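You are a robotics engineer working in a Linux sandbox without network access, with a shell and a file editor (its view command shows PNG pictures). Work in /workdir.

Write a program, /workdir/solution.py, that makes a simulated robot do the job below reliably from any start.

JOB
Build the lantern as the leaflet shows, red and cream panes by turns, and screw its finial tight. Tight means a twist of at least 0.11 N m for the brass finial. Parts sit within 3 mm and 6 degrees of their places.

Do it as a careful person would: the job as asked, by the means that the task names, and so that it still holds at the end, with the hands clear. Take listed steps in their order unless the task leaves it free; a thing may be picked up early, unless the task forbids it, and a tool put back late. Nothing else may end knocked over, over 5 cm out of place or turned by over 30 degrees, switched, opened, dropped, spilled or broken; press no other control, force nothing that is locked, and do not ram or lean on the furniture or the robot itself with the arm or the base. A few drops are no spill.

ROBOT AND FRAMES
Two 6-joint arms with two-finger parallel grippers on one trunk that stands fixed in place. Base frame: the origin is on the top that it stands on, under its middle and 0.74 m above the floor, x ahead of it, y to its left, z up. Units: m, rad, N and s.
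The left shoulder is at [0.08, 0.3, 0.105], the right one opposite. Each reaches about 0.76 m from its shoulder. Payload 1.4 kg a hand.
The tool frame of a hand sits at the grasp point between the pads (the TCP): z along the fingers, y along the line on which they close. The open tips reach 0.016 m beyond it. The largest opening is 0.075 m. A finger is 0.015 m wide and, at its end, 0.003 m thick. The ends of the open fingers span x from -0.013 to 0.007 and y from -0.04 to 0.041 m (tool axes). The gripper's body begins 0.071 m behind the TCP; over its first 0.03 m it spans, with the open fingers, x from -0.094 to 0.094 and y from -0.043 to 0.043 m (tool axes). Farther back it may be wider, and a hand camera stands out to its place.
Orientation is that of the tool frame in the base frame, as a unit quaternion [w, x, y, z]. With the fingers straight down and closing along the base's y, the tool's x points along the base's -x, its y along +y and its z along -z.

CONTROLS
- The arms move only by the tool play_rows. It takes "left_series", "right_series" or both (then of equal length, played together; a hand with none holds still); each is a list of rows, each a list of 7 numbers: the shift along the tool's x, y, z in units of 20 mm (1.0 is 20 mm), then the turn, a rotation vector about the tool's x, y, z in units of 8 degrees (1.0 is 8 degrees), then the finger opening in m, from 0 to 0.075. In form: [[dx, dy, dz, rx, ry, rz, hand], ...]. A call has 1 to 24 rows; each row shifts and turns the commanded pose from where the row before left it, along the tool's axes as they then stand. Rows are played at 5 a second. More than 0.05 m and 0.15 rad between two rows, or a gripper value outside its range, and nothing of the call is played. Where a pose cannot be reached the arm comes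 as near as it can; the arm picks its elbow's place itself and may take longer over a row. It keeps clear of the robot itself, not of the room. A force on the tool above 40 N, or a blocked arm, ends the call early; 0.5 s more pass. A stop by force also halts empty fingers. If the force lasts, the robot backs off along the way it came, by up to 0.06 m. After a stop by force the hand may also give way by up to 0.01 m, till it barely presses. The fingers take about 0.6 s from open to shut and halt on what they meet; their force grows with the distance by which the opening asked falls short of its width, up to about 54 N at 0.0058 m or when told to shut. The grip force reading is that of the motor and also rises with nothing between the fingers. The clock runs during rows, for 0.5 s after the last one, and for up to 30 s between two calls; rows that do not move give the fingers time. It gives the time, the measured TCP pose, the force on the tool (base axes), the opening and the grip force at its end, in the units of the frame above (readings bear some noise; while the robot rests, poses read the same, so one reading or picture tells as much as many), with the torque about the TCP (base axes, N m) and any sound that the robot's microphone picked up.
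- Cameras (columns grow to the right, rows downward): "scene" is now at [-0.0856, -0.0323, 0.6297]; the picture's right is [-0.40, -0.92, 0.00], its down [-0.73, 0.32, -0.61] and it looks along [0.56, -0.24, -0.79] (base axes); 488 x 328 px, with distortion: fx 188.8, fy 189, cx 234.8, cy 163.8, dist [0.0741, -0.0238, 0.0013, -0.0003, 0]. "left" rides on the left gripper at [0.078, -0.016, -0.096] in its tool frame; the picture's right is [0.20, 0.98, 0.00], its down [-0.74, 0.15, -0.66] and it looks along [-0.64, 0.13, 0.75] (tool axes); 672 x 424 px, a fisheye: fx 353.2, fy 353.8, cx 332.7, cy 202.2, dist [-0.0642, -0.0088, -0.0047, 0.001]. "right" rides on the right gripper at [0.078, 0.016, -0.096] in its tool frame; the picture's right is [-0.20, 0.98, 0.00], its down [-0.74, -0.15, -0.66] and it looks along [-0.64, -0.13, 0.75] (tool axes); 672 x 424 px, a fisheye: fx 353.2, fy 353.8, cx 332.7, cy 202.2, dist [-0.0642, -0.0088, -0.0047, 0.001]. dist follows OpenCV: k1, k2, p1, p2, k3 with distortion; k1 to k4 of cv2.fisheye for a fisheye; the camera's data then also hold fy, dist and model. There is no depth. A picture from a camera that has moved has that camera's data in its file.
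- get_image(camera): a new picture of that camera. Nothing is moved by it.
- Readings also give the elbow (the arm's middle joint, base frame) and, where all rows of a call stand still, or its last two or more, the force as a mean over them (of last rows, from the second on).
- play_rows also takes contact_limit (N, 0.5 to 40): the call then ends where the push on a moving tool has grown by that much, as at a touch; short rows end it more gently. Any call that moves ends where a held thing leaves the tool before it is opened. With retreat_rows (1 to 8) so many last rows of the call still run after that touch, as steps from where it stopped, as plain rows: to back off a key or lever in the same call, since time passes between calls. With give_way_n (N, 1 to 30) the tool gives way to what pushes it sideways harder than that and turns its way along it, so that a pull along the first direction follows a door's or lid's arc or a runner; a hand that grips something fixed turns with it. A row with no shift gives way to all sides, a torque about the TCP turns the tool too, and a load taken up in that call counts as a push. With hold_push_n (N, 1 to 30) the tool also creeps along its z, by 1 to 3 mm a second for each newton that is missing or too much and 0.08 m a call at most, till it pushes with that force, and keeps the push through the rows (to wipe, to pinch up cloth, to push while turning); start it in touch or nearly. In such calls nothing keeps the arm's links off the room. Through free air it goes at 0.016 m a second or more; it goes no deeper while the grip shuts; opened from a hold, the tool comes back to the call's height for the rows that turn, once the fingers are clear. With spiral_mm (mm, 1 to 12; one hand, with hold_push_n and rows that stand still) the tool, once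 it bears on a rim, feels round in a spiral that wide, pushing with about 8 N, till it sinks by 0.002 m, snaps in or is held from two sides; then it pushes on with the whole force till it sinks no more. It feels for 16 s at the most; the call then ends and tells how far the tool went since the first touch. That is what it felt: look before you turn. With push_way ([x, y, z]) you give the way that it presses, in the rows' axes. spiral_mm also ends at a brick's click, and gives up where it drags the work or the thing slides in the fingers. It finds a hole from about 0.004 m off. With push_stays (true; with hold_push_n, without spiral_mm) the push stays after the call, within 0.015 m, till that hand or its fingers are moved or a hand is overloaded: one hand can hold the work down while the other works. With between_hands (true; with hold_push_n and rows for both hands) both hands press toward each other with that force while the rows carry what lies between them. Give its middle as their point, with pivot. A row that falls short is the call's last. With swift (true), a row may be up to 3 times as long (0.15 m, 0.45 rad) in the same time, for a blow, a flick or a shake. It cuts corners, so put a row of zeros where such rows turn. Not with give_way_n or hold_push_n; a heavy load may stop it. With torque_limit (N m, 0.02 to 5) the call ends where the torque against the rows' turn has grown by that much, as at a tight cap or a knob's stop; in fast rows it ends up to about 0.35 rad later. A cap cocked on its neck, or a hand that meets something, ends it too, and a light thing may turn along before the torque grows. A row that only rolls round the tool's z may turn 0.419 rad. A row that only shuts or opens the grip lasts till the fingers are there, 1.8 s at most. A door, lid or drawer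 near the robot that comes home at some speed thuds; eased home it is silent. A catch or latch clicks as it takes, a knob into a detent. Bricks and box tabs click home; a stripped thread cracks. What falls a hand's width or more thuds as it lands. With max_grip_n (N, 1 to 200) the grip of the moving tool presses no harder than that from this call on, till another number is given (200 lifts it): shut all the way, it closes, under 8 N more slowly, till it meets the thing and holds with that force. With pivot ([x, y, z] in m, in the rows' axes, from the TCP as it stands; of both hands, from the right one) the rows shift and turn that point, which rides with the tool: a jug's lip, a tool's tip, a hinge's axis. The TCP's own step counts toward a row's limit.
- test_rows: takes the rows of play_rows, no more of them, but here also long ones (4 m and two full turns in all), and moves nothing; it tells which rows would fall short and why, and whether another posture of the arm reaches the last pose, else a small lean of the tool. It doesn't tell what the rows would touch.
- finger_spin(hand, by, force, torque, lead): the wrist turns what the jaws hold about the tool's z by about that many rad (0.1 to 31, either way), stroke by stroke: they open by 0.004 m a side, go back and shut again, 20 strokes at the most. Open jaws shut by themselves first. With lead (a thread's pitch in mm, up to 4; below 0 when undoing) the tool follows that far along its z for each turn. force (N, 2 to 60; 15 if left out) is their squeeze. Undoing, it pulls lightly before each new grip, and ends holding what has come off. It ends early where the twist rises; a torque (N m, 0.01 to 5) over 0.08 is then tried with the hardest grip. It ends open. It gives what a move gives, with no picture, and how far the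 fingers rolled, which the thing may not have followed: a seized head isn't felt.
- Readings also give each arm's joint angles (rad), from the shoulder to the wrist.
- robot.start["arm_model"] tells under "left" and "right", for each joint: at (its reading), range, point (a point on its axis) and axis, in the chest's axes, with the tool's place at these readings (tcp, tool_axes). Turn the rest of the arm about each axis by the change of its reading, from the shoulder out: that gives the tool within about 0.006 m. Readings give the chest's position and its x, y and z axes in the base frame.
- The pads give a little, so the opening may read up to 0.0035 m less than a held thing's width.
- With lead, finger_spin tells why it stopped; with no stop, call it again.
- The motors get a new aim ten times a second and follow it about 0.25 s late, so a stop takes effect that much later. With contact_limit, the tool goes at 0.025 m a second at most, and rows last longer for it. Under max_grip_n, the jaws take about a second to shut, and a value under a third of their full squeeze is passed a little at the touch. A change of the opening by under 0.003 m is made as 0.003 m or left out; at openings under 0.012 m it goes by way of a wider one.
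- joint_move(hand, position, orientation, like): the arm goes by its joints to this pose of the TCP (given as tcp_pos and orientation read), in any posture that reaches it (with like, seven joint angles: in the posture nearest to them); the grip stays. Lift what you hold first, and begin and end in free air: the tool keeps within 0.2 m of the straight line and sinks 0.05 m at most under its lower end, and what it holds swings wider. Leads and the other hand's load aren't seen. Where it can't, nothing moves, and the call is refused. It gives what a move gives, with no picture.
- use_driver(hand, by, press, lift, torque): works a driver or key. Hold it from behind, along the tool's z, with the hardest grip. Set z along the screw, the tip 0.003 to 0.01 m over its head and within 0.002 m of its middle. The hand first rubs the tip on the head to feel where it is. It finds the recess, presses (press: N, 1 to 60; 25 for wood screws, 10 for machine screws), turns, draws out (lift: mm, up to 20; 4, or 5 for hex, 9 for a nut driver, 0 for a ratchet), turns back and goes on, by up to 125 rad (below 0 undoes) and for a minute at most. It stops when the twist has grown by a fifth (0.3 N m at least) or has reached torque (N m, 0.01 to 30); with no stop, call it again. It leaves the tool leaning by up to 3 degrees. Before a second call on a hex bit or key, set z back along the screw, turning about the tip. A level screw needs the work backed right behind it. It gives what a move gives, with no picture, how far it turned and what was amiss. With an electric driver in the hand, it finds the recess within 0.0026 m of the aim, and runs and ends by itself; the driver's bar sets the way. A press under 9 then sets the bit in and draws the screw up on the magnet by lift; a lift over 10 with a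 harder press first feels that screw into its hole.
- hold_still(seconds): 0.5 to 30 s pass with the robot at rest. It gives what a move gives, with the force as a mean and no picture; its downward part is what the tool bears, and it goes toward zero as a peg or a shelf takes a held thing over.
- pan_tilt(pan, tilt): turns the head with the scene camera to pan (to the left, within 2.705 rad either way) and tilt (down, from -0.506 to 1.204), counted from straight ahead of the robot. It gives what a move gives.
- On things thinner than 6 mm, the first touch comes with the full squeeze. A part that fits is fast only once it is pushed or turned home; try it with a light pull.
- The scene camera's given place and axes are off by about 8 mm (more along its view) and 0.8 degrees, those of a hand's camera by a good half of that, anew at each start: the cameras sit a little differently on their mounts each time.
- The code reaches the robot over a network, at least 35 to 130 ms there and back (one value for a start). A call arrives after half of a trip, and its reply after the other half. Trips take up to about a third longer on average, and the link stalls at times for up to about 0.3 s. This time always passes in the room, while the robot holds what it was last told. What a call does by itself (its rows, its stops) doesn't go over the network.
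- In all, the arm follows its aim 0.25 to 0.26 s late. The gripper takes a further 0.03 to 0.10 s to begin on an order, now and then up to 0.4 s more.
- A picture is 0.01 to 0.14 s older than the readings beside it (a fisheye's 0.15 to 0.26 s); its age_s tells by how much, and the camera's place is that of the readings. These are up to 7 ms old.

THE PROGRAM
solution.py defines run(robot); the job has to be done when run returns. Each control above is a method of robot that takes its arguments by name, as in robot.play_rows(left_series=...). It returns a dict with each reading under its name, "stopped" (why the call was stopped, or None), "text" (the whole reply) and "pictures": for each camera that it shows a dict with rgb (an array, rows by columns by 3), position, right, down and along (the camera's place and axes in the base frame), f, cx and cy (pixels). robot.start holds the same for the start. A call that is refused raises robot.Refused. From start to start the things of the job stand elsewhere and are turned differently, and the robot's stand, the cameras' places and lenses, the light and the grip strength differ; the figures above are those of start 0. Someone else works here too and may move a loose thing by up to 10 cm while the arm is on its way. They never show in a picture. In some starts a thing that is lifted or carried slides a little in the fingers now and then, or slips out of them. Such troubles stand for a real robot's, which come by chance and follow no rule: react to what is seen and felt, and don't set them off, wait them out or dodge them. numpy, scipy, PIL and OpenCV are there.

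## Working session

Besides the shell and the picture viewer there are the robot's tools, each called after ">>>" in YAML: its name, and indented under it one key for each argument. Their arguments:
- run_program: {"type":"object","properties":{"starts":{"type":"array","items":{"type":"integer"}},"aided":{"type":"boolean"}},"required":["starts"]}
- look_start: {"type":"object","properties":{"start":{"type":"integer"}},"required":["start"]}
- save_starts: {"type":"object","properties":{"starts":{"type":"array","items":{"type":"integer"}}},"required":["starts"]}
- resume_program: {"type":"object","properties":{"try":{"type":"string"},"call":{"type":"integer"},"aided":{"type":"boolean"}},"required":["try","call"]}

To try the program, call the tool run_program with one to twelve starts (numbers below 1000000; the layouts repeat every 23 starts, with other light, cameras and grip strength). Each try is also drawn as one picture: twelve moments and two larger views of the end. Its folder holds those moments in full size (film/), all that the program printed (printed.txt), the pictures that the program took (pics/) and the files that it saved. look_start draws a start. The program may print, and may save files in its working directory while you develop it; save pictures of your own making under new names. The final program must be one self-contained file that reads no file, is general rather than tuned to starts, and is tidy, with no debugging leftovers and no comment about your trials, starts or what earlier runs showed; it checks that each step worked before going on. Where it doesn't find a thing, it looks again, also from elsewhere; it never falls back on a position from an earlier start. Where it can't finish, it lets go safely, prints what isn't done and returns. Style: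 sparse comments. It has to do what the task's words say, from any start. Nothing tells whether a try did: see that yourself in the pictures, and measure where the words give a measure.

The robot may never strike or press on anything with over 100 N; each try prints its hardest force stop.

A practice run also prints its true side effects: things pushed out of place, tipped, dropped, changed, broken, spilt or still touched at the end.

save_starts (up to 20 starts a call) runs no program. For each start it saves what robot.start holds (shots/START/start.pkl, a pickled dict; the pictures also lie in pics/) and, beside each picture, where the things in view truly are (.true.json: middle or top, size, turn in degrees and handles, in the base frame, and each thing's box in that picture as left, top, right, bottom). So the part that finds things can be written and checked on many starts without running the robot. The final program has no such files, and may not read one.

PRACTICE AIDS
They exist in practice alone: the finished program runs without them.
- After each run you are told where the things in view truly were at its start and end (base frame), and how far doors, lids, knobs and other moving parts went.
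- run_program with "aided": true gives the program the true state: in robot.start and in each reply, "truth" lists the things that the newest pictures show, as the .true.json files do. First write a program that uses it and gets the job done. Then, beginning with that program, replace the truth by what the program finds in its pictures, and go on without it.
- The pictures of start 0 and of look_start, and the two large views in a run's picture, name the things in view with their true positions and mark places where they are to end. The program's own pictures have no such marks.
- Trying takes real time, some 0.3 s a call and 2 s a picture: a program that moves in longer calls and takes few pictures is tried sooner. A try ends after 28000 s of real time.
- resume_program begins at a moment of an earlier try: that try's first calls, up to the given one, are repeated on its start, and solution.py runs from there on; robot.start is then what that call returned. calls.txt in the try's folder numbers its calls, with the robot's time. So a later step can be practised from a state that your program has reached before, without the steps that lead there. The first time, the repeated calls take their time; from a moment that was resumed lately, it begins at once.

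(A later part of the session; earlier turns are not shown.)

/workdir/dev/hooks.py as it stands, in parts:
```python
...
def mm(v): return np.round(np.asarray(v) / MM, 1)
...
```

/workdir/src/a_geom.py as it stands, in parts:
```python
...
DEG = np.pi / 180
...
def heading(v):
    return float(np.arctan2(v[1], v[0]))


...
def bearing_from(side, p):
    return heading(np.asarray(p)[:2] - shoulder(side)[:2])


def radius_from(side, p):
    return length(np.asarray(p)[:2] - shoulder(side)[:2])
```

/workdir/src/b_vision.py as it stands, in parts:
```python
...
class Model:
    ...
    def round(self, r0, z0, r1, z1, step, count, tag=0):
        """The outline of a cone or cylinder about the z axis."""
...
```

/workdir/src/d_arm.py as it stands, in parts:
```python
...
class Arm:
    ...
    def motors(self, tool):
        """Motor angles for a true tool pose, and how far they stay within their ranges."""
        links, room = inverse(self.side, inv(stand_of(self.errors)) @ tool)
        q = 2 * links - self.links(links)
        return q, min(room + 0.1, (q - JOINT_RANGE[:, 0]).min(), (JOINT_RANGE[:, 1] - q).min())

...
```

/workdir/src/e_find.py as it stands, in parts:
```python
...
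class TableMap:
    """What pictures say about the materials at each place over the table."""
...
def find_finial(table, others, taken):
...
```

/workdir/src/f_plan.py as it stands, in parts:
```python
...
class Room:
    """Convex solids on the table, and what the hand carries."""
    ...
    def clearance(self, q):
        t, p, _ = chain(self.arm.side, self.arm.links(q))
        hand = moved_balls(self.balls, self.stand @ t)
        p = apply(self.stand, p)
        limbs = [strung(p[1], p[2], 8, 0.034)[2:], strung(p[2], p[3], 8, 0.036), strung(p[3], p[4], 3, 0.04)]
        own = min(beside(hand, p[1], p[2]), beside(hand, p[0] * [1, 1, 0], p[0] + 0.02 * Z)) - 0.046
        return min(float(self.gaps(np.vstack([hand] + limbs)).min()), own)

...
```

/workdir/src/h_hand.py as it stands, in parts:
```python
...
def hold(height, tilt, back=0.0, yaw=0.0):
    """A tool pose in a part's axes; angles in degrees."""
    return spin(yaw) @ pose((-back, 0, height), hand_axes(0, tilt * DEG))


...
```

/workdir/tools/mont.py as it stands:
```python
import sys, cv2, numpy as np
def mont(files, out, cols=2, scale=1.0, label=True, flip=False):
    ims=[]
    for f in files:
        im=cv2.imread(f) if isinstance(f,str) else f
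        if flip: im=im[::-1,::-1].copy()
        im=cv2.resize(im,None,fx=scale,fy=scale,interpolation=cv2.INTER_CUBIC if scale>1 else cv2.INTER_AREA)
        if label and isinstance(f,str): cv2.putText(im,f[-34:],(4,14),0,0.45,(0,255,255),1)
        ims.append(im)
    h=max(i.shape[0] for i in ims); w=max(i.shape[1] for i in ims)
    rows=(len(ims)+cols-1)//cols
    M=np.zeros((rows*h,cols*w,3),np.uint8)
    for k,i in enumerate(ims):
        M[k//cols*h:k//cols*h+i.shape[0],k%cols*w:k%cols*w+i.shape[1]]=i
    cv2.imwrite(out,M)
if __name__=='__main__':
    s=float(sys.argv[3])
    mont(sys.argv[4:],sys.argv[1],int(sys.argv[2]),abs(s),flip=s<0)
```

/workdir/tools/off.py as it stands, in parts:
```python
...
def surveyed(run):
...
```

```bash
cd /workdir; cat src/e_find.py src/f_plan.py
```

```text
# ---------------------------------------------------------------- finding the parts

def spot_base(pic):
    """Finds the base by the wood inside its ring, in a picture whose pose may be degrees off."""
    eye, best = pic.pose[:3, 3], None
    _, _, stats, centres = cv2.connectedComponentsWithStats(
        ((pic.tint("wood") > 0.9) & (pic.blind == 0)).astype(np.uint8), connectivity=4)
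    for centre, (_, _, w, h, area) in zip(centres[1:], stats[1:]):
        p = pic.on_level(centre, RING_TOP)
        size = max(w, h) / pic.f[0] * length(p - eye)
        if not 0.027 < size < 0.052 or area < 0.65 * w * h or min(w, h) < 12:
            continue
        poses = [flat(0, 0, yaw) @ pose(-Z * RING_TOP) for yaw in np.arange(0, 60, 3) * DEG]
        poses = [shifted(t, eye + (p - eye) * k) for k in np.arange(0.85, 1.16, 0.025) for t in poses]
        scores = np.concatenate([sweep(pic, BASE, poses[k::20], 3.0) for k in range(20)])
        k = int(scores.argmax())
        guess = poses[k % 13 * 20 + k // 13]
        f = fit(pic, BASE, guess, [0.012] * 3 + [0.06] * 3, (8, 6, 5, 4, 3, 3, 2, 2, 1.5))
        if f.seen > 150 and f.match > 0.6 and (best is None or f.match > best.match):
            best = f
    return best


def same_turn(t, like, period=60 * DEG):
    """The pose of a symmetric part, numbered the way that is nearest to another."""
    d = heading((inv(like) @ t)[:3, 0])
    return t @ flat(0, 0, wrap(d, period) - d)


def camera_on_hand(pics):
    """The camera's pose in the tool's axes, as the fingers in pictures of the open hand show it."""
    views = []
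    for pic in pics:
        view = copy.copy(pic)
        view.pose, view.blind = inv(pic.tool) @ pic.pose, np.zeros_like(pic.blind)
        views.append(view)
    model = make_fingers(pics[0].width)
    steps = np.arange(-15, 15.1, 1.5) * MM
    poses = [pose(views[0].pose[:3, :3] @ (a, b, c)) for a in steps for b in steps for c in (-0.01, 0, 0.01)]
    start = poses[int(sum(sweep(v, model, poses, 3.0, around=np.eye(4)) for v in views).argmax())]
    f = fit(views, model, np.eye(4), [0.006] * 3 + [0.012] * 3, (8, 6, 5, 4, 3, 2, 2), start=start)
    return [inv(f.pose) @ views[0].pose] if f.match > 0.4 else []


class TableMap:
    """What pictures say about the materials at each place over the table."""
    STEP, LOW, SIZE = 0.003, np.array([-0.08, -0.8]), (260, 370)

    def __init__(self, pics):
        self.pics, self.levels = pics, {}
        self.grid = np.stack(np.meshgrid(*map(np.arange, self.SIZE), indexing="ij"), -1) * self.STEP + self.LOW

    def level(self, tint, z):
        if (tint, z) not in self.levels:
            points = np.dstack([self.grid, np.full(self.SIZE, z)]).astype(np.float32)
            total, weight = np.zeros(self.SIZE), np.full(self.SIZE, 0.5)
            for pic in self.pics:
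                uv = pic.project(points)
                w = pic.usable(uv) / (((points - pic.pose[:3, 3]) ** 2).sum(-1) + 0.02)
                total += w * pic.sample(uv, pic.tint(tint))
                weight += w
            self.levels[tint, z] = (total / weight).astype(np.float32)
        return self.levels[tint, z]

    def mean(self, image, offsets):
        """At each place, the image's mean over points that lie so far from it."""
        cells = np.rint(np.asarray(offsets)[:, :2] / self.STEP).astype(int)
        reach = np.abs(cells).max()
        kernel = np.zeros((2 * reach + 1,) * 2, np.float32)
        np.add.at(kernel, tuple((cells + reach).T), 1 / len(cells))
        return cv2.filter2D(image, -1, kernel, borderType=cv2.BORDER_CONSTANT)

    def spot(self, tint, z, inner, outer):
        image = self.level(tint, z)
        return self.mean(image, hoops(0, inner)) - self.mean(image, hoops(outer, outer + 0.012))

    def peaks(self, score, count, spacing, taken=(), least=0.1):
        score = np.where(np.linalg.norm(self.grid - shoulder("right")[:2], axis=-1) < 0.55, score, -1)
        for place, radius in taken:
            score[np.linalg.norm(self.grid - place[:2], axis=-1) < radius] = -1
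        for _ in range(count):
            cell = np.unravel_index(score.argmax(), score.shape)
            if score[cell] < least:
                return
            yield self.grid[cell], cell
            score[np.linalg.norm(self.grid - self.grid[cell], axis=-1) < spacing] = -1

    def pattern(self, layers, count):
        """The best flat poses for (image, points, weight) layers that are the same after a half turn."""
        yaws = np.arange(-90, 90, 3) * DEG
        scores = np.array([sum(w * self.mean(image, points @ rot(Z * yaw)[:2, :2].T) for image, points, w in layers)
                           for yaw in yaws])
        return [flat(*p, yaws[scores[(slice(None),) + cell].argmax()])
                for p, cell in self.peaks(scores.max(0), count, 0.02)]


def hoops(inner, outer):
    return np.array([r * bearing(a)[:2] for r in np.linspace(inner, outer, 5)
                     for a in np.linspace(0, 2 * np.pi, 1 + int(r / 0.0006), endpoint=False)])


def clearest(pics, model, t, others, count):
    merit = [len(outline(p, model, t, others)) / (0.15 + length(p.pose[:3, 3] - t[:3, 3])) for p in pics]
    return [pics[k] for k in np.argsort(merit)[::-1][:count] if merit[k] > 0]


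def confirm(pics, model, guesses, spread, others=(), least=40, views=3, reach=2):
    """Fits a model in the clearest pictures, each from the best of some guesses; the best fit comes first."""
    found, steps = [], np.arange(-reach, reach + 1) * 0.0027
    shifts = np.array([pose((x, y, 0)) for x in steps for y in steps])
    for pic in clearest(pics, model, guesses[0], others, views):
        scores = [sweep(pic, model, shifts @ t, 2.5, others) for t in guesses]
        k, n = np.unravel_index(np.argmax(scores), np.shape(scores))
        f = fit(pic, model, shifts[n] @ guesses[k], spread, (5, 4, 3, 3, 2, 2, 1.5), others)
        if f.seen >= least:
            found.append((pic, f))
    return sorted(found, key=lambda s: -s[1].match * min(1.0, s[1].seen / (2.0 * least)))


def best_of(candidates, enough, least, views=2):
    """The first candidate that surely fits, or else the one that fits best."""
    best, most = None, least
    for found in candidates:
        merit = np.mean([f.match for _, f in found[:views]] + [least] * (len(found) < views))
        if found and merit > most:
            best, most = found[0][1].pose, merit
        if most > enough:
            break
    return best


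ON_TABLE = np.r_[8 * MM, 8 * MM, 2 * MM, 0.5 * DEG, 0.5 * DEG, 5 * DEG]
ON_ITS_SIDE = np.r_[2 * MM, 8 * MM, 8 * MM, 12 * DEG, 1.5 * DEG, 1 * DEG]


def find_hexagon(table, model, others, taken):
    score = table.spot("wood", 0.02, 0.072, 0.105)
    return best_of((confirm(table.pics, model, [flat(*p, yaw * DEG) for yaw in range(0, 60, 4)], ON_TABLE, others, 100)
                    for p, _ in table.peaks(score, 6, 0.015, taken, 0.3)), 0.72, 0.55)


def find_candle(table, others, taken):
    score = table.spot("white", CANDLE_TOP, 0.017, 0.026) + table.spot("brass", 0.054, 0.004, 0.01)
    return best_of((confirm(table.pics, CANDLE, [flat(*p)], ON_TABLE, others, 35, reach=3)
                    for p, _ in table.peaks(score, 8, 0.02, taken)), 0.75, 0.55)


def lying(place, yaw, radius, middle):
    """The pose of a round part on its side; its x points down."""
    return flat(*place[:2], yaw, radius) @ pose(r=rot(Y * 90 * DEG)) @ pose(-Z * middle)


def find_finial(table, others, taken):
    def poses(p):
        yield [lying(p, yaw * DEG, FINIAL_R, 0.014) for yaw in range(0, 360, 15)], ON_ITS_SIDE
        yield [flat(*p)], ON_TABLE

    score = table.spot("brass", 0.013, 0.009, 0.027)
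    return best_of((confirm(table.pics, FINIAL, guesses, spread, others, 22, reach=5)
                    for p, _ in table.peaks(score, 10, 0.025, taken) for guesses, spread in poses(p)), 0.8, 0.62)


def find_post_rack(table):
    wood = sum(table.level("wood", z) for z in (0.06, 0.09, 0.12)) / 3
    layers = [(wood, np.vstack([t[:2, 3] + hoops(inner, outer) for t in POST_PLACES]), weight)
              for inner, outer, weight in ((0, 0.004, 1), (0.014, 0.022, -1))]
    return best_of((confirm(table.pics, POST_RACK, [t], ON_TABLE, (), 100) for t in table.pattern(layers, 4)), 0.6, 0.4)


def find_pane_rack(table):
    def bars(dx, ys):
        return np.array([t[:2, 3] + (x, y) for t in PANE_PLACES for x in dx for y in ys])

    across = np.linspace(-0.024, 0.024, 17)
    wood, top = sum(table.level("wood", z) for z in (0.06, 0.09, 0.12)) / 3, table.level("wood", 0.132)
    layers = [(wood, bars([0], [-0.024, 0.024]), 1), (top, bars([0], across), 1),
              (top, bars([-0.02, 0.02], across), -1), (wood, bars([0], [-0.038, 0.038]), -1)]
    guesses = [t @ pose(X * dx) for t in table.pattern(layers, 1) for dx in (0, -0.045, 0.045)]
    return best_of((confirm(table.pics, PANE_RACK, [t], ON_TABLE, (), 100, 5) for t in guesses), 1.0, 0.3, 5)


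def redness(pics, t, others):
    """How much of a pane's silk looks red."""
    shares = []
    for pic in pics:
        eye = apply(inv(t), pic.pose[:3, 3])
        points = apply(t, [[np.sign(eye[0]) * PANE[0] / 2, y, z] for y in (-0.012, 0, 0.012)
                           for z in np.linspace(0.03, 0.12, 10)])
        uv = pic.project(points)
        ok = pic.usable(uv) & ~hidden(points, pic.pose[:3, 3], others, 0.004)
        if abs(eye[0]) > 0.2 * length(eye - 0.1 * Z):
            shares += list(pic.sample(uv, pic.tint("red"))[ok])
    return float(np.mean(shares)) if len(shares) > 5 else np.nan


# ---------------------------------------------------------------- keeping clear

@functools.lru_cache(64)
def hand_balls(opening):
    """Balls (x, y, z, radius) that outline the hand, in the tool's axes."""
    rows = []
    for s in (-1, 1):
        c = finger_corners(opening, s)
        for i in range(len(c)):
            count = 2 + int((FINGER_BACK - FINGER[i, 1]) / 0.014)
            rows += [strung(c[i, 0], c[i, 2], count), strung(c[i, 1], c[i, 3], count)]
            if i:
                rows += [strung(c[i - 1, k], c[i, k], 3)[1:2] for k in range(4)]
    rows += [strung((-0.084, y, -0.074), (0.002, y, -0.074), 5, 0.012) for y in np.linspace(-0.04, 0.04, 5)]
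    rows += [strung((-0.01, 0, -0.1), (0.07, 0.016, -0.1), 5, 0.007), [[0.083, 0.016, -0.1, 0.019]],
             strung((-0.044, 0, -0.11), (-0.044, 0, -0.17), 3, 0.038)]
    return np.vstack(rows)


def beside(balls, a, b):
    """The least distance of balls from a line between two points."""
    t = np.clip((balls[:, :3] - a) @ (b - a) / length(b - a) ** 2, 0, 1)
    return float((np.linalg.norm(balls[:, :3] - a - np.outer(t, b - a), axis=1) - balls[:, 3]).min())


class Room:
    """Convex solids on the table, and what the hand carries."""

    def __init__(self, arm, solids, load=None, opening=None):
        solids = [np.array([[0, 0, 1.0, 0]])] + list(solids)
        self.arm, self.stand, self.planes = arm, stand_of(arm.errors), np.vstack(solids).astype(np.float32)
        self.firsts = np.cumsum([0] + [len(s) for s in solids[:-1]])
        self.balls = hand_balls(round(arm.opening if opening is None else opening, 3))
        if load is not None:
            self.balls = np.vstack([self.balls, load])

    def gaps(self, balls):
        d = self.planes[:, :3] @ balls[:, :3].T.astype(np.float32) - self.planes[:, 3:]
        return np.maximum.reduceat(d, self.firsts).min(0) - balls[:, 3]

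    def clearance(self, q):
        t, p, _ = chain(self.arm.side, self.arm.links(q))
        hand = moved_balls(self.balls, self.stand @ t)
        p = apply(self.stand, p)
        limbs = [strung(p[1], p[2], 8, 0.034)[2:], strung(p[2], p[3], 8, 0.036), strung(p[3], p[4], 3, 0.04)]
        own = min(beside(hand, p[1], p[2]), beside(hand, p[0] * [1, 1, 0], p[0] + 0.02 * Z)) - 0.046
        return min(float(self.gaps(np.vstack([hand] + limbs)).min()), own)

    def route(self, start, goal, margin=0.018):
        """Motor angles that lead from start to goal, or None."""
        ends = [(q, min(self.clearance(q), margin) - 0.002) for q in (start, goal)]

        def free(a, b):
            t, span = 0.0, apart(a, b)
            while t < 1:
                q = a + (b - a) * t
                spare = self.clearance(q) - min([margin] + [c + 0.12 * apart(q, e) for e, c in ends])
                if spare < 0:
                    return False
                t += max(spare, 0.008) / (span + 1e-9)
            return True

        if free(start, goal):
            return [goal]
        rng = np.random.default_rng(0)
        trees = [[(start, None)], [(goal, None)]]
        for n in range(1200):
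            q = self.sample(rng, start, goal, n)
            if q is None:
                continue
            joined = []
            for tree in trees:
                near = sorted(tree, key=lambda node: apart(node[0], q))[:3]
                parent = next((node for node in near if free(node[0], q)), None)
                if parent is not None:
                    tree.append((q, parent))
                    joined.append(tree[-1])
            if len(joined) == 2:
                return shortened(lineage(joined[0])[::-1] + lineage(joined[1])[1:], free)[1:]
        return None

    def sample(self, rng, start, goal, n):
        t = self.arm.tool_at(start + (goal - start) * np.clip(rng.uniform(-0.4, 1.4), 0, 1))
        wide = min(1.0, 0.3 + n / 100)
        p = t[:3, 3] + wide * np.r_[rng.normal(0, 0.07, 2), rng.uniform(-0.02, 0.2)]
        t = pose(p, rot(bearing(bearing_from(self.arm.side, p) - 90 * DEG) * rng.uniform(-5, 45) * DEG * wide)
                 @ rot(Z * rng.normal(0, 0.6 * wide)) @ t[:3, :3])
        q, room = self.arm.motors(t)
        return q if room > 0.02 and self.clearance(q) > 0.004 else None


def apart(a, b):
    """At most how far any point of the hand moves between two sets of motor angles."""
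    return length((a - b) * [0.5, 0.5, 0.5, 0.4, 0.35, 0.15])


def lineage(node):
    return [node[0]] + (lineage(node[1]) if node[1] is not None else [])


def shortened(path, free):
    for _ in range(2):
        path = [q for a, b in zip(path, path[1:]) for q in (a, (a + b) / 2)] + path[-1:]
        out, i = [path[0]], 0
        while i < len(path) - 1:
            i = next((k for k in range(len(path) - 1, i + 1, -1) if free(path[i], path[k])), i + 1)
            out.append(path[i])
        path = out
    return path


def views_of(arm, point, distances):
    """Tool poses from which the camera sees a point in the open part of its picture."""
    around = bearing_from(arm.side, point)
    ray = arm.mount()[:3, :3] @ unit([0, -0.22, 1])
    for yaw, tilt, out, distance in itertools.product(range(-100, 101, 20), (-20, -5, 10, 25), (0, 10, 20), distances):
        r = rot(bearing(around - 90 * DEG) * out * DEG) @ hand_axes(around + yaw * DEG, tilt * DEG)
        yield pose(point - r @ (arm.mount()[:3, 3] + ray * distance), r)
```

```bash
cd /workdir; cat src/g_work.py src/h_hand.py; for f in dev/hooks.py dev/lib1.py dev/e7.py dev/e8.py tools/build.sh; do echo "#### $f"; cat $f; done
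```

```text
# ---------------------------------------------------------------- the workplace

class Part:
    def __init__(self, name, model, t):
        self.name, self.model, self.pose = name, model, t
        self.seat = None

    def solids(self):
        return [moved_solid(s, self.pose) for s in self.model.solids]


def level(t):
    return flat(t[0, 3], t[1, 3], heading(t[:3, 0]))


def reaching(side, radius, around, z, yaw=0, tilt=0, out=0):
    """A tool pose by its radius and bearing from the shoulder; angles in degrees."""
    p = shoulder(side) * [1, 1, 0] + bearing(around * DEG) * radius + z * Z
    return pose(p, rot(bearing((around - 90) * DEG) * out * DEG) @ hand_axes((around + yaw) * DEG, tilt * DEG))


SURVEY = ([(0.15, a, 0.195, 0, 14) for a in (-50, -15, 20, 55)]
          + [(0.25, a, 0.205, -80, 0, 15) for a in (55, 20, -15)] + [(0.25, a, 0.205, 80, 0, 15) for a in (-15, -50, -85)]
          + [(0.36, a, 0.205, 80, 0, 20) for a in (-50, -20, 15)])
ROUGH = np.r_[[6 * MM] * 3, [1.2 * DEG] * 3]
WIDE = (8, 6, 5, 4, 3, 2, 2, 1.5)


class Workplace:
    """Knows where everything is, and moves the right hand among it."""

    def __init__(self, robot):
        self.robot, self.arm = robot, Arm(robot, "right")
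        self.parts, self.fixed = [], []
        self.base = self.held = self.in_hand = None

    def solids(self, *without):
        return self.fixed + [s for p in self.parts if p not in without and p is not self.held for s in p.solids()]

    def covers(self, pic, *without):
        """The solids that may hide something in a picture."""
        carried = self.held is not None and self.held not in without
        return self.solids(*without) + ([moved_solid(s, pic.tool @ self.in_hand) for s in self.held.model.solids]
                                        if carried else [])

    def room(self, *without, opening=None):
        load = None if self.held is None else moved_balls(self.held.model.balls, self.in_hand)
        return Room(self.arm, self.solids(*without), load, opening)

    def travel(self, tool):
        goal, spare = self.arm.motors(tool)
        room = self.room()
        path = spare > -0.005 and (room.route(self.arm.q, goal) or room.route(self.arm.q, goal, 0.009))
        if not path:
            raise Trouble("no free way for the hand")
        if not self.arm.follow([q for q in path for _ in range(2)][:-1]):
            raise Trouble("the hand was stopped on its way")

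    def viewpoints(self, point, count, distances=(0.16, 0.2), without=()):
        """Free tool poses that show a point from different sides."""
        room, others, options, chosen = self.room(), self.solids(*without), [], []
        for t in views_of(self.arm, point, distances):
            q, spare = self.arm.motors(t)
            eye = (t @ self.arm.mount())[:3, 3]
            if spare > 0.03 and room.clearance(q) > 0.02 and not hidden(point[None], eye, others, 0.004)[0]:
                options.append((t, q, unit(eye - point)))
        while options and len(chosen) < count:
            best = max(options, key=lambda o: min([length(o[2] - c[2]) for c in chosen] + [9])
                       - 0.1 * apart(o[1], self.arm.q))
            chosen.append(best)
            options = [o for o in options if length(o[2] - best[2]) > 0.15]
        return [t for t, _, _ in sorted(chosen, key=lambda c: c[1][5])]

    def pictures_of(self, point, count, distances=(0.16, 0.2), without=()):
        pics = []
        for t in self.viewpoints(point, count, distances, without):
            self.travel(t)
            pics.append(self.arm.picture())
        return pics

    def rise(self):
        """Takes both hands up from where they start, and the left one aside."""
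        for arm in (Arm(self.robot, "left"), self.arm):
            p = arm.tool[:3, 3]
            around = bearing_from(arm.side, p) / DEG
            arm.slide(reaching(arm.side, radius_from(arm.side, p) - 0.02, around, 0.165, 0, 8), rest=0)
            aside = 40 if arm.side == "left" else around
            arm.follow([arm.motors(reaching(arm.side, 0.24, aside, 0.225, 0, 19))[0]], rest=0)

    def sightings(self, pics, part, others=()):
        fits = [(p, fit(p, part.model, part.pose, ROUGH, WIDE, others)) for p in pics]
        return [(p, f) for p, f in fits if f.seen > 120 and f.match > 0.6]

    def survey(self):
        arm, pics = self.arm, []
        for view in SURVEY:
            arm.follow([arm.motors(reaching("right", *view))[0]])
            pics.append(arm.picture(18))
        fingers = camera_on_hand(pics[:6])
        if fingers:
            arm.errors[MOUNT] = gap(CAMERA["right"], fingers[0])

        def adjust(parts, sightings):
            for part, t in zip(parts, calibrate(arm, sightings, fingers)):
                part.pose = t
            for p in pics:
                arm.place(p)

        for pic in pics:
            arm.place(pic, 8)
        seen = [(p, f) for p in pics for f in [spot_base(p)] if f]
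        self.base = Part("base", BASE, None)
        adjust([self.base], [seen])
        adjust([self.base], [self.sightings(pics, self.base)])
        self.parts = [self.base]
        table = TableMap(pics)
        self.list_racks(table)
        self.roof = Part("roof", ROOF, find_hexagon(table, ROOF, self.solids(), [(self.base.pose[:3, 3], 0.14)]))
        self.candle = Part("candle", CANDLE, find_candle(table, self.solids(), []))
        self.finial = Part("finial", FINIAL, find_finial(table, self.solids(), [(self.base.pose[:3, 3], 0.09)]))
        self.parts += [self.roof, self.candle, self.finial]
        pics += self.pictures_of(apply(self.base.pose, 0.025 * Z), 5, (0.19,), [self.base])
        for _ in range(2):
            adjust([self.base, self.roof], [self.sightings(pics, p, self.solids(p)) for p in (self.base, self.roof)])
        self.fixed, self.parts = [], [self.base, self.roof, self.candle, self.finial]
        self.list_racks(TableMap(pics))
        self.pics = pics

    def list_racks(self, table):
        posts, panes = level(find_post_rack(table)), level(find_pane_rack(table))
        self.posts = [Part("post", POST, posts @ t) for t in POST_PLACES]
        self.panes = [Part("pane", RED, panes @ t) for t in PANE_PLACES]
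        self.parts += self.posts + self.panes
        reds = [redness(table.pics, p.pose, self.solids(p)) for p in self.panes]
        for k in np.argsort(reds)[:3]:
            self.panes[k].model = CREAM
        far = max(p.pose[0, 3] for p in self.panes)
        self.fixed = [moved_solid(POST_RACK.solids[-1], posts), moved_solid(PANE_RACK.solids[-1], panes),
                      box_solid((0, -1, -0.1), (0.3, 1, 0.5), pose((far + 0.062, 0, 0), rot(Y * 15 * DEG))),
                      box_solid((0.12, posts[1, 3] + 0.1, 0), (1, 1, 0.07)),
                      box_solid((-0.075, -0.045, 0), (0.015, 0.045, 0.7)), box_solid((0, 0.21, 0), (0.4, 1, 0.6))]


# ---------------------------------------------------------------- picking and placing

def spin(a):
    return flat(0, 0, a * DEG)


def hold(height, tilt, back=0.0, yaw=0.0):
    """A tool pose in a part's axes; angles in degrees."""
    return spin(yaw) @ pose((-back, 0, height), hand_axes(0, tilt * DEG))


def strain(room, tools):
    """How near tool poses come to the arm's limits and to other things; infinite where they fail."""
    solved = [room.arm.motors(t) for t in tools]
    spare = min(s for _, s in solved)
    if spare < 0.012:
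        return np.inf
    clear = min(room.clearance(q) for q, _ in solved)
    if clear < 0.0015:
        return np.inf
    return max(0.0, 0.05 / spare - 0.5) + max(0.0, 0.008 / clear - 0.7) + 0.1 * abs(solved[0][0][5])


def easiest(options, strain_of):
    """Of (cost, option) pairs, the least sum of cost and strain, and its option."""
    best = (np.inf, None)
    for cost, option in sorted(options, key=lambda o: o[0]):
        if cost >= best[0]:
            break
        best = min(best, (cost + strain_of(option), option), key=lambda b: b[0])
    return best
#### dev/hooks.py


# ================================================================ development only
import pickle, time
np.set_printoptions(precision=4, suppress=True, linewidth=190)
LOG = []
REC = []
NAME = ['']
VERB = [True]
def tr(items, name): return [t for t in items if name in t['name']]
def dump():
    pickle.dump(LOG, open('log.pkl', 'wb')); pickle.dump(REC, open('rec.pkl', 'wb'))
def _picture(self, margin=4):
    r = self.robot.get_image(camera=self.side); d = dict(r['pictures'][self.side])
    d.update(name=NAME[0], cam=self.side, truth=r.get('truth'), q=self.q, slack=self.slack, g=self.width, errors=self.errors.copy(), time=self.reply['time_s'], rec=len(REC), fits=[])
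    LOG.append(d); self.truth = r.get('truth')
    pic = Picture(d); pic.q, pic.slack, pic.width = self.q, self.slack, self.width; pic.index = len(LOG) - 1
    self.place(pic, margin); return pic
Arm.picture = _picture
def scene(robot):
    r = robot.get_image(camera='scene'); d = dict(r['pictures']['scene']); d.update(name=NAME[0], cam='scene', truth=r.get('truth'), fits=[]); LOG.append(d); return r.get('truth')
_fit = fit
def fit(pics, model, guess, spread, *a, **k):
    f = _fit(pics, model, guess, spread, *a, **k)
    if NAME[0] != 'survey' and hasattr(pics, 'index') and not isinstance(pics, (list, tuple)):
        name = next((n for n, v in globals().items() if v is model), '?')
        LOG[pics.index]['fits'].append(dict(model=name, guess=guess, spread=spread, pose=f.pose, match=f.match, seen=f.seen, marks=f.marks[:, :3].astype(np.float32), hits=f.hits))
    return f
_read = Arm.read
def _logread(self, reply):
    _read(self, reply)
    extra = [l for l in reply['text'].split('\n') if l and not l.startswith(('time_s', 'left_', 'right_', 'chest', 'head pan', 'right joints allow', 'left joints allow'))]
    REC.append(dict(name=NAME[0], side=self.side, t=reply['time_s'], q=self.q, aim=getattr(self, 'aim', None), f=self.force, T=self.torque, g=self.width, gf=reply[self.side + '_grip_force'], tool=self.tool, extra=extra))
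    if VERB[0] and len(REC) > 2 and (extra or reply.get('stopped')): print('   [%s %.1f]' % (NAME[0], reply['time_s']), reply.get('stopped'), *extra)
Arm.read = _logread
def mm(v): return np.round(np.asarray(v) / MM, 1)
def six(d): return np.round(np.asarray(d) / np.r_[[MM] * 3, [DEG] * 3], 1)
def show(a, tag=''):
    t = a.tool
    print(tag, 't', a.reply['time_s'], 'p', mm(t[:3, 3]), 'aim-q', None if a.aim is None else np.round((a.aim - a.q) / DEG, 1), 'F', a.force, 'T', a.torque, 'g', a.width, a.reply[a.side + '_grip_force'])
def run(robot):
    try: probe(robot)
    finally: dump()
#### dev/lib1.py
def take(w,part,holds,spins,opening,spread,target,tspins,force,above=0.016,lift=0.025):
    a=w.arm; NAME[0]='take '+part.name
    def plan():
        room=w.room(opening=opening); room2=w.room(part,opening=opening)
        def way(t): return [shifted(t,Z*0.036-0*t[:3,2]),shifted(t,Z*.018),t]
        def st(o):
            g,s=o; t=part.pose@spin(s)@g
            return strain(room2,way(t))
        def pl(g): return min(strain(room2,[shifted(target@spin(s)@g,Z*above),target@spin(s)@g]) for s in tspins)
        opts=[(c+pl(g),g) for c,g in holds]
        c,(g,s)=easiest([(c,(g,s)) for c,g in opts for s in spins],st)
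        print('plan',round(c,2),'tilt',round(np.arccos(-g[2,2])/DEG),'spin',s); return spin(s)@g
    g=plan(); a.opening=opening
    w.travel(shifted(part.pose@g,Z*.036))
    for k in range(2):
        pic=a.picture(); f=fit(pic,part.model,part.pose,spread,WIDE,w.covers(pic,part)); print('look',pic.index,six(gap(part.pose,f.pose)),round(f.match,2),f.seen); part.pose=f.pose
        if k==0: a.slide(shifted(part.pose@g,Z*.022))
    a.slide(part.pose@g,step=.004,pace=.2); print('at',six(gap(a.tool,part.pose@g))); show(a)
    a.grip(0,max_grip_n=force,rest=6); show(a,'shut')
    w.held,w.in_hand=part,inv(a.tool)@part.pose
    a.slide(shifted(a.tool,Z*lift),step=.004,pace=.15); show(a,'lifted')
    inhand(w)
def inhand(w,pic=None):
    pic=pic or w.arm.picture(); part=w.held; t=pic.tool@w.in_hand
    c=inv(w.in_hand)[:3,3]; J=np.eye(6); J[:3,3:]=skew(c)
    cov=J@np.diag(np.r_[[2*MM]*3,[2*DEG]*3]**2)@J.T
    f=fit(pic,part.model,t,cov,WIDE,w.solids()); new=inv(pic.tool)@f.pose
    print('in hand',pic.index,six(gap(w.in_hand,new)),round(f.match,2),f.seen,'sd',six(np.sqrt(np.diag(np.linalg.inv(f.info+np.linalg.inv(cov)))))); w.in_hand=new
def seebase(w,pic):
    f=fit(pic,BASE,level(w.base.pose),np.r_[3*MM,3*MM,1.5*MM,.4*DEG,.4*DEG,1*DEG],WIDE,w.covers(pic,w.base)); print('base',pic.index,six(gap(w.base.pose,f.pose)),round(f.match,2),f.seen); w.base.pose=f.pose
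def rel(w,seat,tag):
    d=gap(w.base.pose@seat,w.arm.tool@w.in_hand); print(tag,six(d),'F',w.arm.force,'T',w.arm.torque,w.arm.width); return d
#### dev/e7.py
def take(w,part,holds,spins,opening,spread,target,tspins,force,above=0.016,lift=0.025):
    a=w.arm; NAME[0]='take '+part.name
    def plan():
        room=w.room(opening=opening); room2=w.room(part,opening=opening)
        def way(t): return [shifted(t,Z*0.036-0*t[:3,2]),shifted(t,Z*.018),t]
        def st(o):
            g,s=o; t=part.pose@spin(s)@g
            return strain(room2,way(t))
        def pl(g): return min(strain(room2,[shifted(target@spin(s)@g,Z*above),target@spin(s)@g]) for s in tspins)
        opts=[(c+pl(g),g) for c,g in holds]
        c,(g,s)=easiest([(c,(g,s)) for c,g in opts for s in spins],st)
        print('plan',round(c,2),'tilt',round(np.arccos(-g[2,2])/DEG),'spin',s); return spin(s)@g
    g=plan(); a.opening=opening
    w.travel(shifted(part.pose@g,Z*.036))
    for k in range(2):
        pic=a.picture(); f=fit(pic,part.model,part.pose,spread,WIDE,w.covers(pic,part)); print('look',pic.index,six(gap(part.pose,f.pose)),round(f.match,2),f.seen); part.pose=f.pose
        if k==0: a.slide(shifted(part.pose@g,Z*.022))
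    a.slide(part.pose@g,step=.004,pace=.2); print('at',six(gap(a.tool,part.pose@g))); show(a)
    a.grip(0,max_grip_n=force,rest=6); show(a,'shut')
    w.held,w.in_hand=part,inv(a.tool)@part.pose
    a.slide(shifted(a.tool,Z*lift),step=.004,pace=.15); show(a,'lifted')
    inhand(w)
def inhand(w,pic=None):
    pic=pic or w.arm.picture(); part=w.held; t=pic.tool@w.in_hand
    c=inv(w.in_hand)[:3,3]; J=np.eye(6); J[:3,3:]=skew(c)
    cov=J@np.diag(np.r_[[2*MM]*3,[2*DEG]*3]**2)@J.T
    f=fit(pic,part.model,t,cov,WIDE,w.solids()); new=inv(pic.tool)@f.pose
    print('in hand',pic.index,six(gap(w.in_hand,new)),round(f.match,2),f.seen,'sd',six(np.sqrt(np.diag(np.linalg.inv(f.info+np.linalg.inv(cov)))))); w.in_hand=new
def seebase(w,pic):
    f=fit(pic,BASE,level(w.base.pose),np.r_[3*MM,3*MM,1.5*MM,.4*DEG,.4*DEG,1*DEG],WIDE,w.covers(pic,w.base)); print('base',pic.index,six(gap(w.base.pose,f.pose)),round(f.match,2),f.seen); w.base.pose=f.pose
def rel(w,seat,tag):
    d=gap(w.base.pose@seat,w.arm.tool@w.in_hand); print(tag,six(d),'F',w.arm.force,'T',w.arm.torque,w.arm.width); return d
def put(w,seat,tspins,above,spiral,push=8,free=.03):
    a=w.arm; part=w.held; NAME[0]='put '+part.name
    room=Room(a,w.solids())
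    s=min(tspins,key=lambda s:strain(room,[shifted(w.base.pose@seat@spin(s)@inv(w.in_hand),Z*h) for h in (above+.006,0)]))
    seat=seat@spin(s); goal=lambda h:shifted(w.base.pose@seat@inv(w.in_hand),Z*h)
    w.travel(goal(above+.008))
    for h in (above+.003,above+.002):
        pic=a.picture(); inhand(w,pic); seebase(w,pic); rel(w,seat,'hover')
        a.slide(goal(h),pace=.2)
    rel(w,seat,'hover')
    pic=a.picture(); inhand(w,pic); seebase(w,pic); rel(w,seat,'hover')
    way=(a.tool[:3,:3].T@-Z).tolist()
    if spiral: a.play([],rest=10,hold_push_n=push,spiral_mm=spiral,push_way=way); a.aim=None
    else: a.slide(goal(-.002),step=.002,pace=.05)
    rel(w,seat,'pushed')
    pic=a.picture(); inhand(w,pic); seebase(w,pic); rel(w,seat,'seen')
    a.grip(free,rest=5); part.pose=w.base.pose@seat; w.held=None; show(a,'open')
    a.slide(shifted(a.tool,Z*.04),pace=.3); a.picture()
    print([ (t['name'],t['centre'],t.get('tilt')) for t in a.truth if t['name'].split()[-1] in (part.name,'base') and length(np.array(t['centre'][:2])-w.base.pose[:2,3])<.11])
def probe(robot):
    w=Workplace(robot); a=w.arm; NAME[0]='survey'; t0=time.time(); w.rise(); w.survey(); print('survey',time.time()-t0,six(a.errors[:6]*MM/DEG),a.errors[STAND]/[MM,DEG,DEG])
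    seat=pose(Z*FLOOR); R=range(0,360,15)
    take(w,w.candle,[(abs(t-8)/20,hold(.04,t)) for t in (0,8,16,24)],R,.06,ON_TABLE,w.base.pose@seat,R,20,lift=.04)
    put(w,seat,R,.009,4,free=.055)
    far=sorted(range(6),key=lambda k:-radius_from('right',(w.base.pose@socket_place(k))[:3,3]))
    posts=sorted(w.posts,key=lambda p:p.pose[1,3]+.3*p.pose[0,3])
    for k,p,sp in zip(far,posts,(0,4)):
        seat=socket_place(k)
        take(w,p,[(abs(t-10)/10,hold(.132,t)) for t in (6,10,14,18,22,26)],R,.032,np.r_[3*MM,3*MM,1.5*MM,1.5*DEG,1.5*DEG,.1*DEG],w.base.pose@seat,R,25)
        put(w,seat,R,.012,sp)
    near=sorted(range(6),key=lambda k:radius_from('right',(w.base.pose@slot_place(k))[:3,3]))
    for k,p,sp in zip(near,w.panes,(0,4)):
        seat=slot_place(k)
        take(w,p,[(abs(t-10)/10,hold(.122,t,.004,90)) for t in (6,10,14,18,22,26)],(0,180),.026,np.r_[3*MM,3*MM,1.5*MM,1*DEG,2*DEG,1.5*DEG],w.base.pose@seat,(0,180),25,lift=.02)
        put(w,seat,(0,180),.012,sp,free=.02)
#### dev/e8.py
def ftruth(a):
    a.picture(); return [(t['name'][-6:],t['centre'],t['yaw'],t.get('tilt')) for t in a.truth if t['name'] in('brass finial','lantern roof')]
def probe(robot):
    w=Workplace(robot); a=w.arm; NAME[0]='survey'; w.rise(); w.survey()
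    fin=w.finial; roof=w.roof; seat=pose(Z*.058)
    take(w,fin,[(0,hold(.016,60,.006))],[0],.045,ON_ITS_SIDE,roof.pose@seat,range(0,360,15),20,lift=.04)
    NAME[0]='onto'
    def seeroof(pic):
        f=fit(pic,ROOF,level(roof.pose),np.r_[3*MM,3*MM,1.5*MM,.4*DEG,.4*DEG,1*DEG],WIDE,w.covers(pic,roof)); print('roof',pic.index,six(gap(roof.pose,f.pose)),round(f.match,2),f.seen); roof.pose=f.pose
    s=spin((bearing_from('right',roof.pose[:3,3])-heading(roof.pose[:3,0]))/DEG-30)
    goal=lambda h:shifted(roof.pose@seat@s@inv(w.in_hand),Z*h)
    def rel(tag): print(tag,six(gap(roof.pose@seat@s,a.tool@w.in_hand)),'F',a.force,'T',a.torque,a.width)
    w.travel(goal(.03))
    for h in (.016,.013,.012):
        pic=a.picture(); inhand(w,pic); seeroof(pic); rel('hover'); a.slide(goal(h),pace=.2)
    rel('hover'); a.picture()
    way=(a.tool[:3,:3].T@-Z).tolist()
    a.play([],rest=10,hold_push_n=5,spiral_mm=3,push_way=way); a.aim=None
    rel('pushed'); pic=a.picture(); inhand(w,pic); seeroof(pic); rel('seen'); print(ftruth(a))
    a.grip(.045,rest=5); print('open',ftruth(a)); fin.pose=a.tool@w.in_hand; w.held=None
    a.slide(shifted(a.tool,Z*.04)); print(ftruth(a))
    NAME[0]='spin'
    c=roof.pose[:3,3]; az=bearing_from('right',c)
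    w.travel(pose(c+Z*.115,hand_axes(az,0))); pic=a.picture(); seeroof(pic); c=roof.pose[:3,3]
    a.slide(pose([c[0],c[1],fin.pose[2,3]+.018],hand_axes(az,0)),pace=.2); show(a)
    for k in range(9):
        a.read(robot.finger_spin(hand='right',by=3.0,force=8,lead=1.0,torque=.07)); show(a,'spin'); print(ftruth(a))
        if 'twist' in a.reply['text'] and k>2: break
#### tools/build.sh
#!/bin/bash
cd /workdir
if [ -z "$1" ]; then cat src/[a-z]_*.py > solution.py; else cat src/[a-y]_*.py dev/hooks.py "${@/#/dev/}" > solution.py; fi
python3 -m py_compile solution.py
```

View /workdir/start0/pics/000_scene.png

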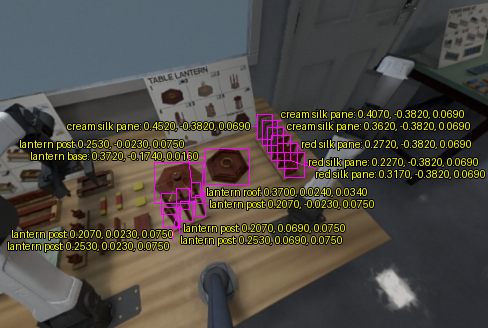

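```bash
cd /workdir; tools/build.sh lib1.py e8.py; echo ok
```

```text
ok
```

>>> run_program:
  starts: [16]
  aided: true

```text
start 16: the program crashed; ended at 69 s after 42 calls; force stops 0; side effects: none; picture: runs/014_start16/film.png
truly, at the start (base frame, m): lantern base middle [0.395, -0.203, 0.016], turned -14.0 degrees; electric candle middle [0.263, -0.476, 0.033], turned 34.0 degrees; lantern post middle [0.207, 0.069, 0.075], turned -90.0 degrees; red silk pane middle [0.227, -0.382, 0.069], turned -90.0 degrees; lantern post middle [0.207, 0.023, 0.075], turned -90.0 degrees; cream silk pane middle [0.362, -0.382, 0.069], turned -90.0 degrees; lantern post middle [0.207, -0.023, 0.075], turned -90.0 degrees; red silk pane middle [0.272, -0.382, 0.069], turned -90.0 degrees; lantern post middle [0.253, 0.069, 0.075], turned -90.0 degrees; cream silk pane middle [0.408, -0.382, 0.069], turned -90.0 degrees; lantern post middle [0.253, 0.023, 0.075], turned -90.0 degrees; red silk pane middle [0.317, -0.382, 0.069], turned -90.0 degrees; lantern post middle [0.253, -0.023, 0.075], turned -90.0 degrees; cream silk pane middle [0.452, -0.382, 0.069], turned -90.0 degrees; lantern roof middle [0.392, 0.031, 0.034], turned -88.0 degrees; brass finial middle [0.41, -0.501, 0.012], turned -60.0 degrees
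truly, at the end (base frame, m): lantern base middle [0.395, -0.203, 0.016], turned -14.0 degrees; electric candle middle [0.263, -0.476, 0.033], turned 34.0 degrees; lantern post middle [0.207, 0.069, 0.075], turned -90.0 degrees; lantern post middle [0.207, 0.023, 0.075], turned -90.0 degrees; cream silk pane middle [0.362, -0.382, 0.069], turned -90.0 degrees; lantern post middle [0.207, -0.023, 0.075], turned -90.0 degrees; red silk pane middle [0.272, -0.382, 0.069], turned -90.0 degrees; lantern post middle [0.253, 0.069, 0.075], turned -90.0 degrees; cream silk pane middle [0.408, -0.382, 0.069], turned -90.0 degrees; lantern post middle [0.253, 0.023, 0.075], turned -90.0 degrees; red silk pane middle [0.317, -0.382, 0.069], turned -90.0 degrees; lantern post middle [0.253, -0.023, 0.075], turned -90.0 degrees; cream silk pane middle [0.452, -0.382, 0.069], turned -90.0 degrees; lantern roof middle [0.392, 0.031, 0.034], turned -88.0 degrees; brass finial middle [0.41, -0.501, 0.012], turned -60.0 degrees; model leg middle [0.223, 0.348, 0.033], turned -90.0 degrees
Traceback (most recent call last):
  File "solution.py", line 1407, in run
    try: probe(robot)
         ~~~~~^^^^^^^
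  File "solution.py", line 1446, in probe
    take(w,fin,[(0,hold(.016,60,.006))],[0],.045,ON_ITS_SIDE,roof.pose@seat,range(0,360,15),20,lift=.04)
    ~~~~^^^^^^^^^^^^^^^^^^^^^^^^^^^^^^^^^^^^^^^^^^^^^^^^^^^^^^^^^^^^^^^^^^^^^^^^^^^^^^^^^^^^^^^^^^^^^^^^
  File "solution.py", line 1421, in take
    g=plan(); a.opening=opening
  File "solution.py", line 1419, in plan
    c,(g,s)=easiest([(c,(g,s)) for c,g in opts for s in spins],st)
      ^^^^^
TypeError: cannot unpack non-iterable NoneType object
```

```bash
cd /workdir; cat tools/core.py tools/off.py tools/logm.py tools/fits.py; cat runs/014_start16/printed.txt | head
```

```text
import sys,glob,pickle
sys.path.insert(0,'/workdir/tools')
for _f in sorted(glob.glob('/workdir/src/[a-y]_*.py')): exec(compile(open(_f).read(),_f,'exec'))
from logm import load,bright,rundir
from mont import mont
np.set_printoptions(precision=4,suppress=True,linewidth=190)
def draw(pic,items,scale=2,crop=True,text='',pad=12):
    im=cv2.resize(bright(pic.rgb[...,::-1]),None,fx=scale,fy=scale,interpolation=cv2.INTER_CUBIC); allu=[]
    cs,_=cv2.findContours(cv2.resize(pic.blind,None,fx=scale,fy=scale,interpolation=cv2.INTER_NEAREST),cv2.RETR_LIST,cv2.CHAIN_APPROX_NONE); cv2.drawContours(im,cs,-1,(255,100,0),1)
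    for it in items:
        if isinstance(it,Fit): u=pic.project(apply(it.pose,it.marks[:,:3])); h=it.hits
        else:
            mk=outline(pic,it[0],it[1]); u=pic.project(apply(it[1],mk[:,:3])); h=np.full(len(u),2)
        allu.append(u)
        for q,k in zip(u,h):
            x,y=np.rint((q+0.5)*scale-0.5).astype(int); cv2.circle(im,(int(x),int(y)),1 if scale>1.5 else 0,[(255,0,255),(0,255,0),(255,255,0)][int(k)],-1)
    if crop and len(allu) and len(np.vstack(allu)):
        u=np.vstack(allu); a=np.maximum((u.min(0)-pad)*scale,0).astype(int); b=((u.max(0)+pad)*scale).astype(int); im=im[a[1]:b[1],a[0]:b[0]]
    im=np.ascontiguousarray(im[::-1,::-1] if pic.fisheye else im)
    cv2.putText(im,text,(3,12),0,0.42,(0,255,255),1); return im
def tr(d,name): return [t for t in d['truth'] if t['name']==name]
class _R: pass
def offline_arm(side='right'):
    r=_R(); r.start={side+'_joint angles':[0,.4,0,1.3,1.3,1.5,0],side+'_contact_force':[0]*3,side+'_torque':[0]*3,side+'_gripper_width':.075}
    return Arm(r,side)
def picof(a,d,margin=5,own=False):
    if own: a.errors=d['errors']
    pic=Picture(d); pic.q,pic.slack,pic.width=d['q'],d.get('slack',0),d['g']; pic.d=d; a.place(pic,margin); return pic
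from core import *
import os
def surveyed(run):
    fn='/workdir/view/sv_%s.pkl'%run
    L=[d for d in load(run) if d['name']=='survey' and d['cam']=='right'][:14 if run.startswith('10') else 12 if run=='11' else 13]; a=offline_arm()
    if int(run.split('.')[0])<12:
        for d in L: d['slack']=np.sign(d.get('slack',np.zeros(6)))
    if os.path.exists(fn):
        a.errors,B,PR,QR=pickle.load(open(fn,'rb')); P=[picof(a,d) for d in L]
    else:
        P=[picof(a,d,18) for d in L]
        fing=camera_on_hand(P[:6]); a.errors[MOUNT]=gap(CAMERA['right'],fing[0])
        for p in P: a.place(p,8)
        B,=calibrate(a,[[(p,f) for p in P for f in [spot_base(p)] if f]],fing)
        for p in P: a.place(p)
        B,=calibrate(a,[[(p,f) for p in P for f in [fit(p,BASE,B,ROUGH,WIDE)] if f.seen>120 and f.match>.6]],fing)
        for p in P: a.place(p)
        tm=TableMap(P); PR=find_post_rack(tm); QR=find_pane_rack(tm); pickle.dump((a.errors,B,PR,QR),open(fn,'wb'))
    oth=[moved_solid(s,T) for m,T in ((POST_RACK,PR),(PANE_RACK,QR),(BASE,B)) if T is not None for s in m.solids]
    items={}
    for d in L:
        for t in d['truth'] or []: items[(t['name'],round(t['centre'][0]/.02),round(t['centre'][1]/.02))]=t
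    def true(*n): return np.mean([t['centre'] for t in items.values() if t['name'] in n],0)
    off=(B[:3,3]-true('lantern base'))*[1,1,0]
    return a,P,B,oth,lambda *n:true(*n)+off
import sys,pickle,glob,cv2,numpy as np
sys.path.insert(0,'/workdir/tools')
from mont import mont
# logm.py run[.start] out cols scale idx[:x0,y0,x1,y1]...
def rundir(run):
    r,*s=str(run).split('.')
    return sorted(glob.glob(f'/workdir/runs/{int(r):03d}_*'+('start'+s[0] if s else '')))[0]
def load(run): return pickle.load(open(rundir(run)+'/log.pkl','rb'))
def bright(im): return (np.clip(im/255*1.3,0,1)**0.75*255).astype(np.uint8)
if __name__=='__main__':
    L=load(sys.argv[1]); ims=[]
    idx=sys.argv[5:] or [str(i) for i in range(len(L))]
    for a in idx:
        i,*b=a.split(':'); d=L[int(i)]
        im=bright(d['rgb'][...,::-1])
        if d['cam']!='scene': im=im[::-1,::-1]
        if b: x0,y0,x1,y1=map(int,b[0].split(',')); im=im[y0:y1,x0:x1]
        im=cv2.resize(im,None,fx=float(sys.argv[4]),fy=float(sys.argv[4]),interpolation=cv2.INTER_CUBIC if float(sys.argv[4])>1 else cv2.INTER_AREA)
        cv2.putText(im,f"{i} {d['name']}",(4,14),0,0.5,(0,255,255),1); ims.append(im)
    mont(ims,sys.argv[2],int(sys.argv[3]),1)
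import sys; sys.path.insert(0,'/workdir/tools')
from core import *
# fits.py run out cols scale idx[:x0,y0,x1,y1]...   draws logged fits
L=load(sys.argv[1]); a=offline_arm(); ims=[]; sc=float(sys.argv[4])
for arg in sys.argv[5:]:
    i,*b=arg.split(':'); d=L[int(i)]
    if d['cam']=='scene': im=cv2.resize(bright(d['rgb'][...,::-1]),None,fx=sc,fy=sc,interpolation=cv2.INTER_CUBIC)
    else:
        p=picof(a,d,4,own=True); fs=[]; last={}
        for f in d.get('fits',[]): last[(f['model'],)+tuple((f['guess'][:2,3]/.02).round())]=f
        for f in last.values(): fs.append(Fit(f['pose'],0,0,f['match'],f['seen'],f['marks'].astype(float),f['hits']))
        im=draw(p,fs,sc,False)
    if b: x0,y0,x1,y1=(int(int(v)*sc) for v in b[0].split(',')); im=np.ascontiguousarray(im[y0:y1,x0:x1])
    cv2.putText(im,f"{i} {d['name']} "+' '.join('%s %.2f/%d'%(f['model'],f['match'],f['seen']) for f in d.get('fits',[])[-2:]),(3,13),0,.45,(0,255,255),1); ims.append(im)
mont(ims,sys.argv[2],int(sys.argv[3]),1)
Traceback (most recent call last):
  File "solution.py", line 1407, in run
    try: probe(robot)
         ~~~~~^^^^^^^
  File "solution.py", line 1446, in probe
    take(w,fin,[(0,hold(.016,60,.006))],[0],.045,ON_ITS_SIDE,roof.pose@seat,range(0,360,15),20,lift=.04)
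```

```bash
cd /workdir/tools; cat > t23.py <<'E'
from off import *
a,P,B,oth,true=surveyed('13')
tm=TableMap(P)
F=find_finial(tm,oth,[(B[:3,3],.09)]); print(F, true('brass finial'))
print('around',bearing_from('right',F[:3,3])/DEG,'radius',radius_from('right',F[:3,3]),'tip',heading(F[:3,2])/DEG)
a.opening=.045
room=Room(a,oth)
for tilt in (40,50,60,70,80):
  for h in (.006,.016):
    g=hold(h,tilt,.006); t=F@g
    q,s=a.motors(t)
    print(tilt,h,mm(t[:3,3]) if 0 else np.round(t[:3,3]*1e3,1),'z axis',t[:3,2],'spare',round(s,3),'clear',round(room.clearance(q)*1e3,1),np.round(q/DEG))
E
python3 t23.py
```

```text
[[ 0.0142 -0.5071  0.8618  0.4123]
 [ 0.0083  0.8619  0.5071 -0.51  ]
 [-0.9999 -0.0001  0.0164  0.0115]
 [ 0.      0.      0.      1.    ]] [ 0.4263 -0.4995  0.012 ]
around -30.79254309078322 radius 0.41012113503275005 tip 30.472278750301143
40 0.006 [ 417.4 -507.    17.6] z axis [-0.651  -0.3831 -0.6553] spare -0.637 clear -36.8 [-15.  85.  14. 124. 123. -32.]
40 0.016 [ 426.  -501.9   17.8] z axis [-0.651  -0.3831 -0.6553] spare -0.642 clear -37.8 [-14.  85.  14. 125. 123. -32.]
50 0.006 [ 417.4 -507.    17.6] z axis [-0.543  -0.3196 -0.7765] spare -0.528 clear -29.7 [-16.  81.  14. 118. 118. -38.]
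50 0.016 [ 426.  -501.9   17.8] z axis [-0.543  -0.3196 -0.7765] spare -0.533 clear -30.2 [-15.  82.  14. 119. 118. -37.]
60 0.006 [ 417.4 -507.    17.6] z axis [-0.4186 -0.2464 -0.8741] spare -0.185 clear 1.1 [-18.  64.  42.  99. 112. -43.]
60 0.016 [ 426.  -501.9   17.8] z axis [-0.4186 -0.2464 -0.8741] spare -0.254 clear -3.8 [-17.  68.  35. 103. 112. -42.]
70 0.006 [ 417.4 -507.    17.6] z axis [-0.2814 -0.1656 -0.9452] spare 0.028 clear 0.7 [-20.  54.  56.  86. 106. -48.]
70 0.016 [ 426.  -501.9   17.8] z axis [-0.2814 -0.1656 -0.9452] spare -0.011 clear 0.9 [-19.  56.  52.  89. 105. -47.]
80 0.006 [ 417.4 -507.    17.6] z axis [-0.1356 -0.0799 -0.9875] spare 0.201 clear 0.9 [-22.  46.  67.  76.  98. -51.]
80 0.016 [ 426.  -501.9   17.8] z axis [-0.1356 -0.0799 -0.9875] spare 0.175 clear 1.1 [-21.  48.  64.  78.  98. -50.]
```

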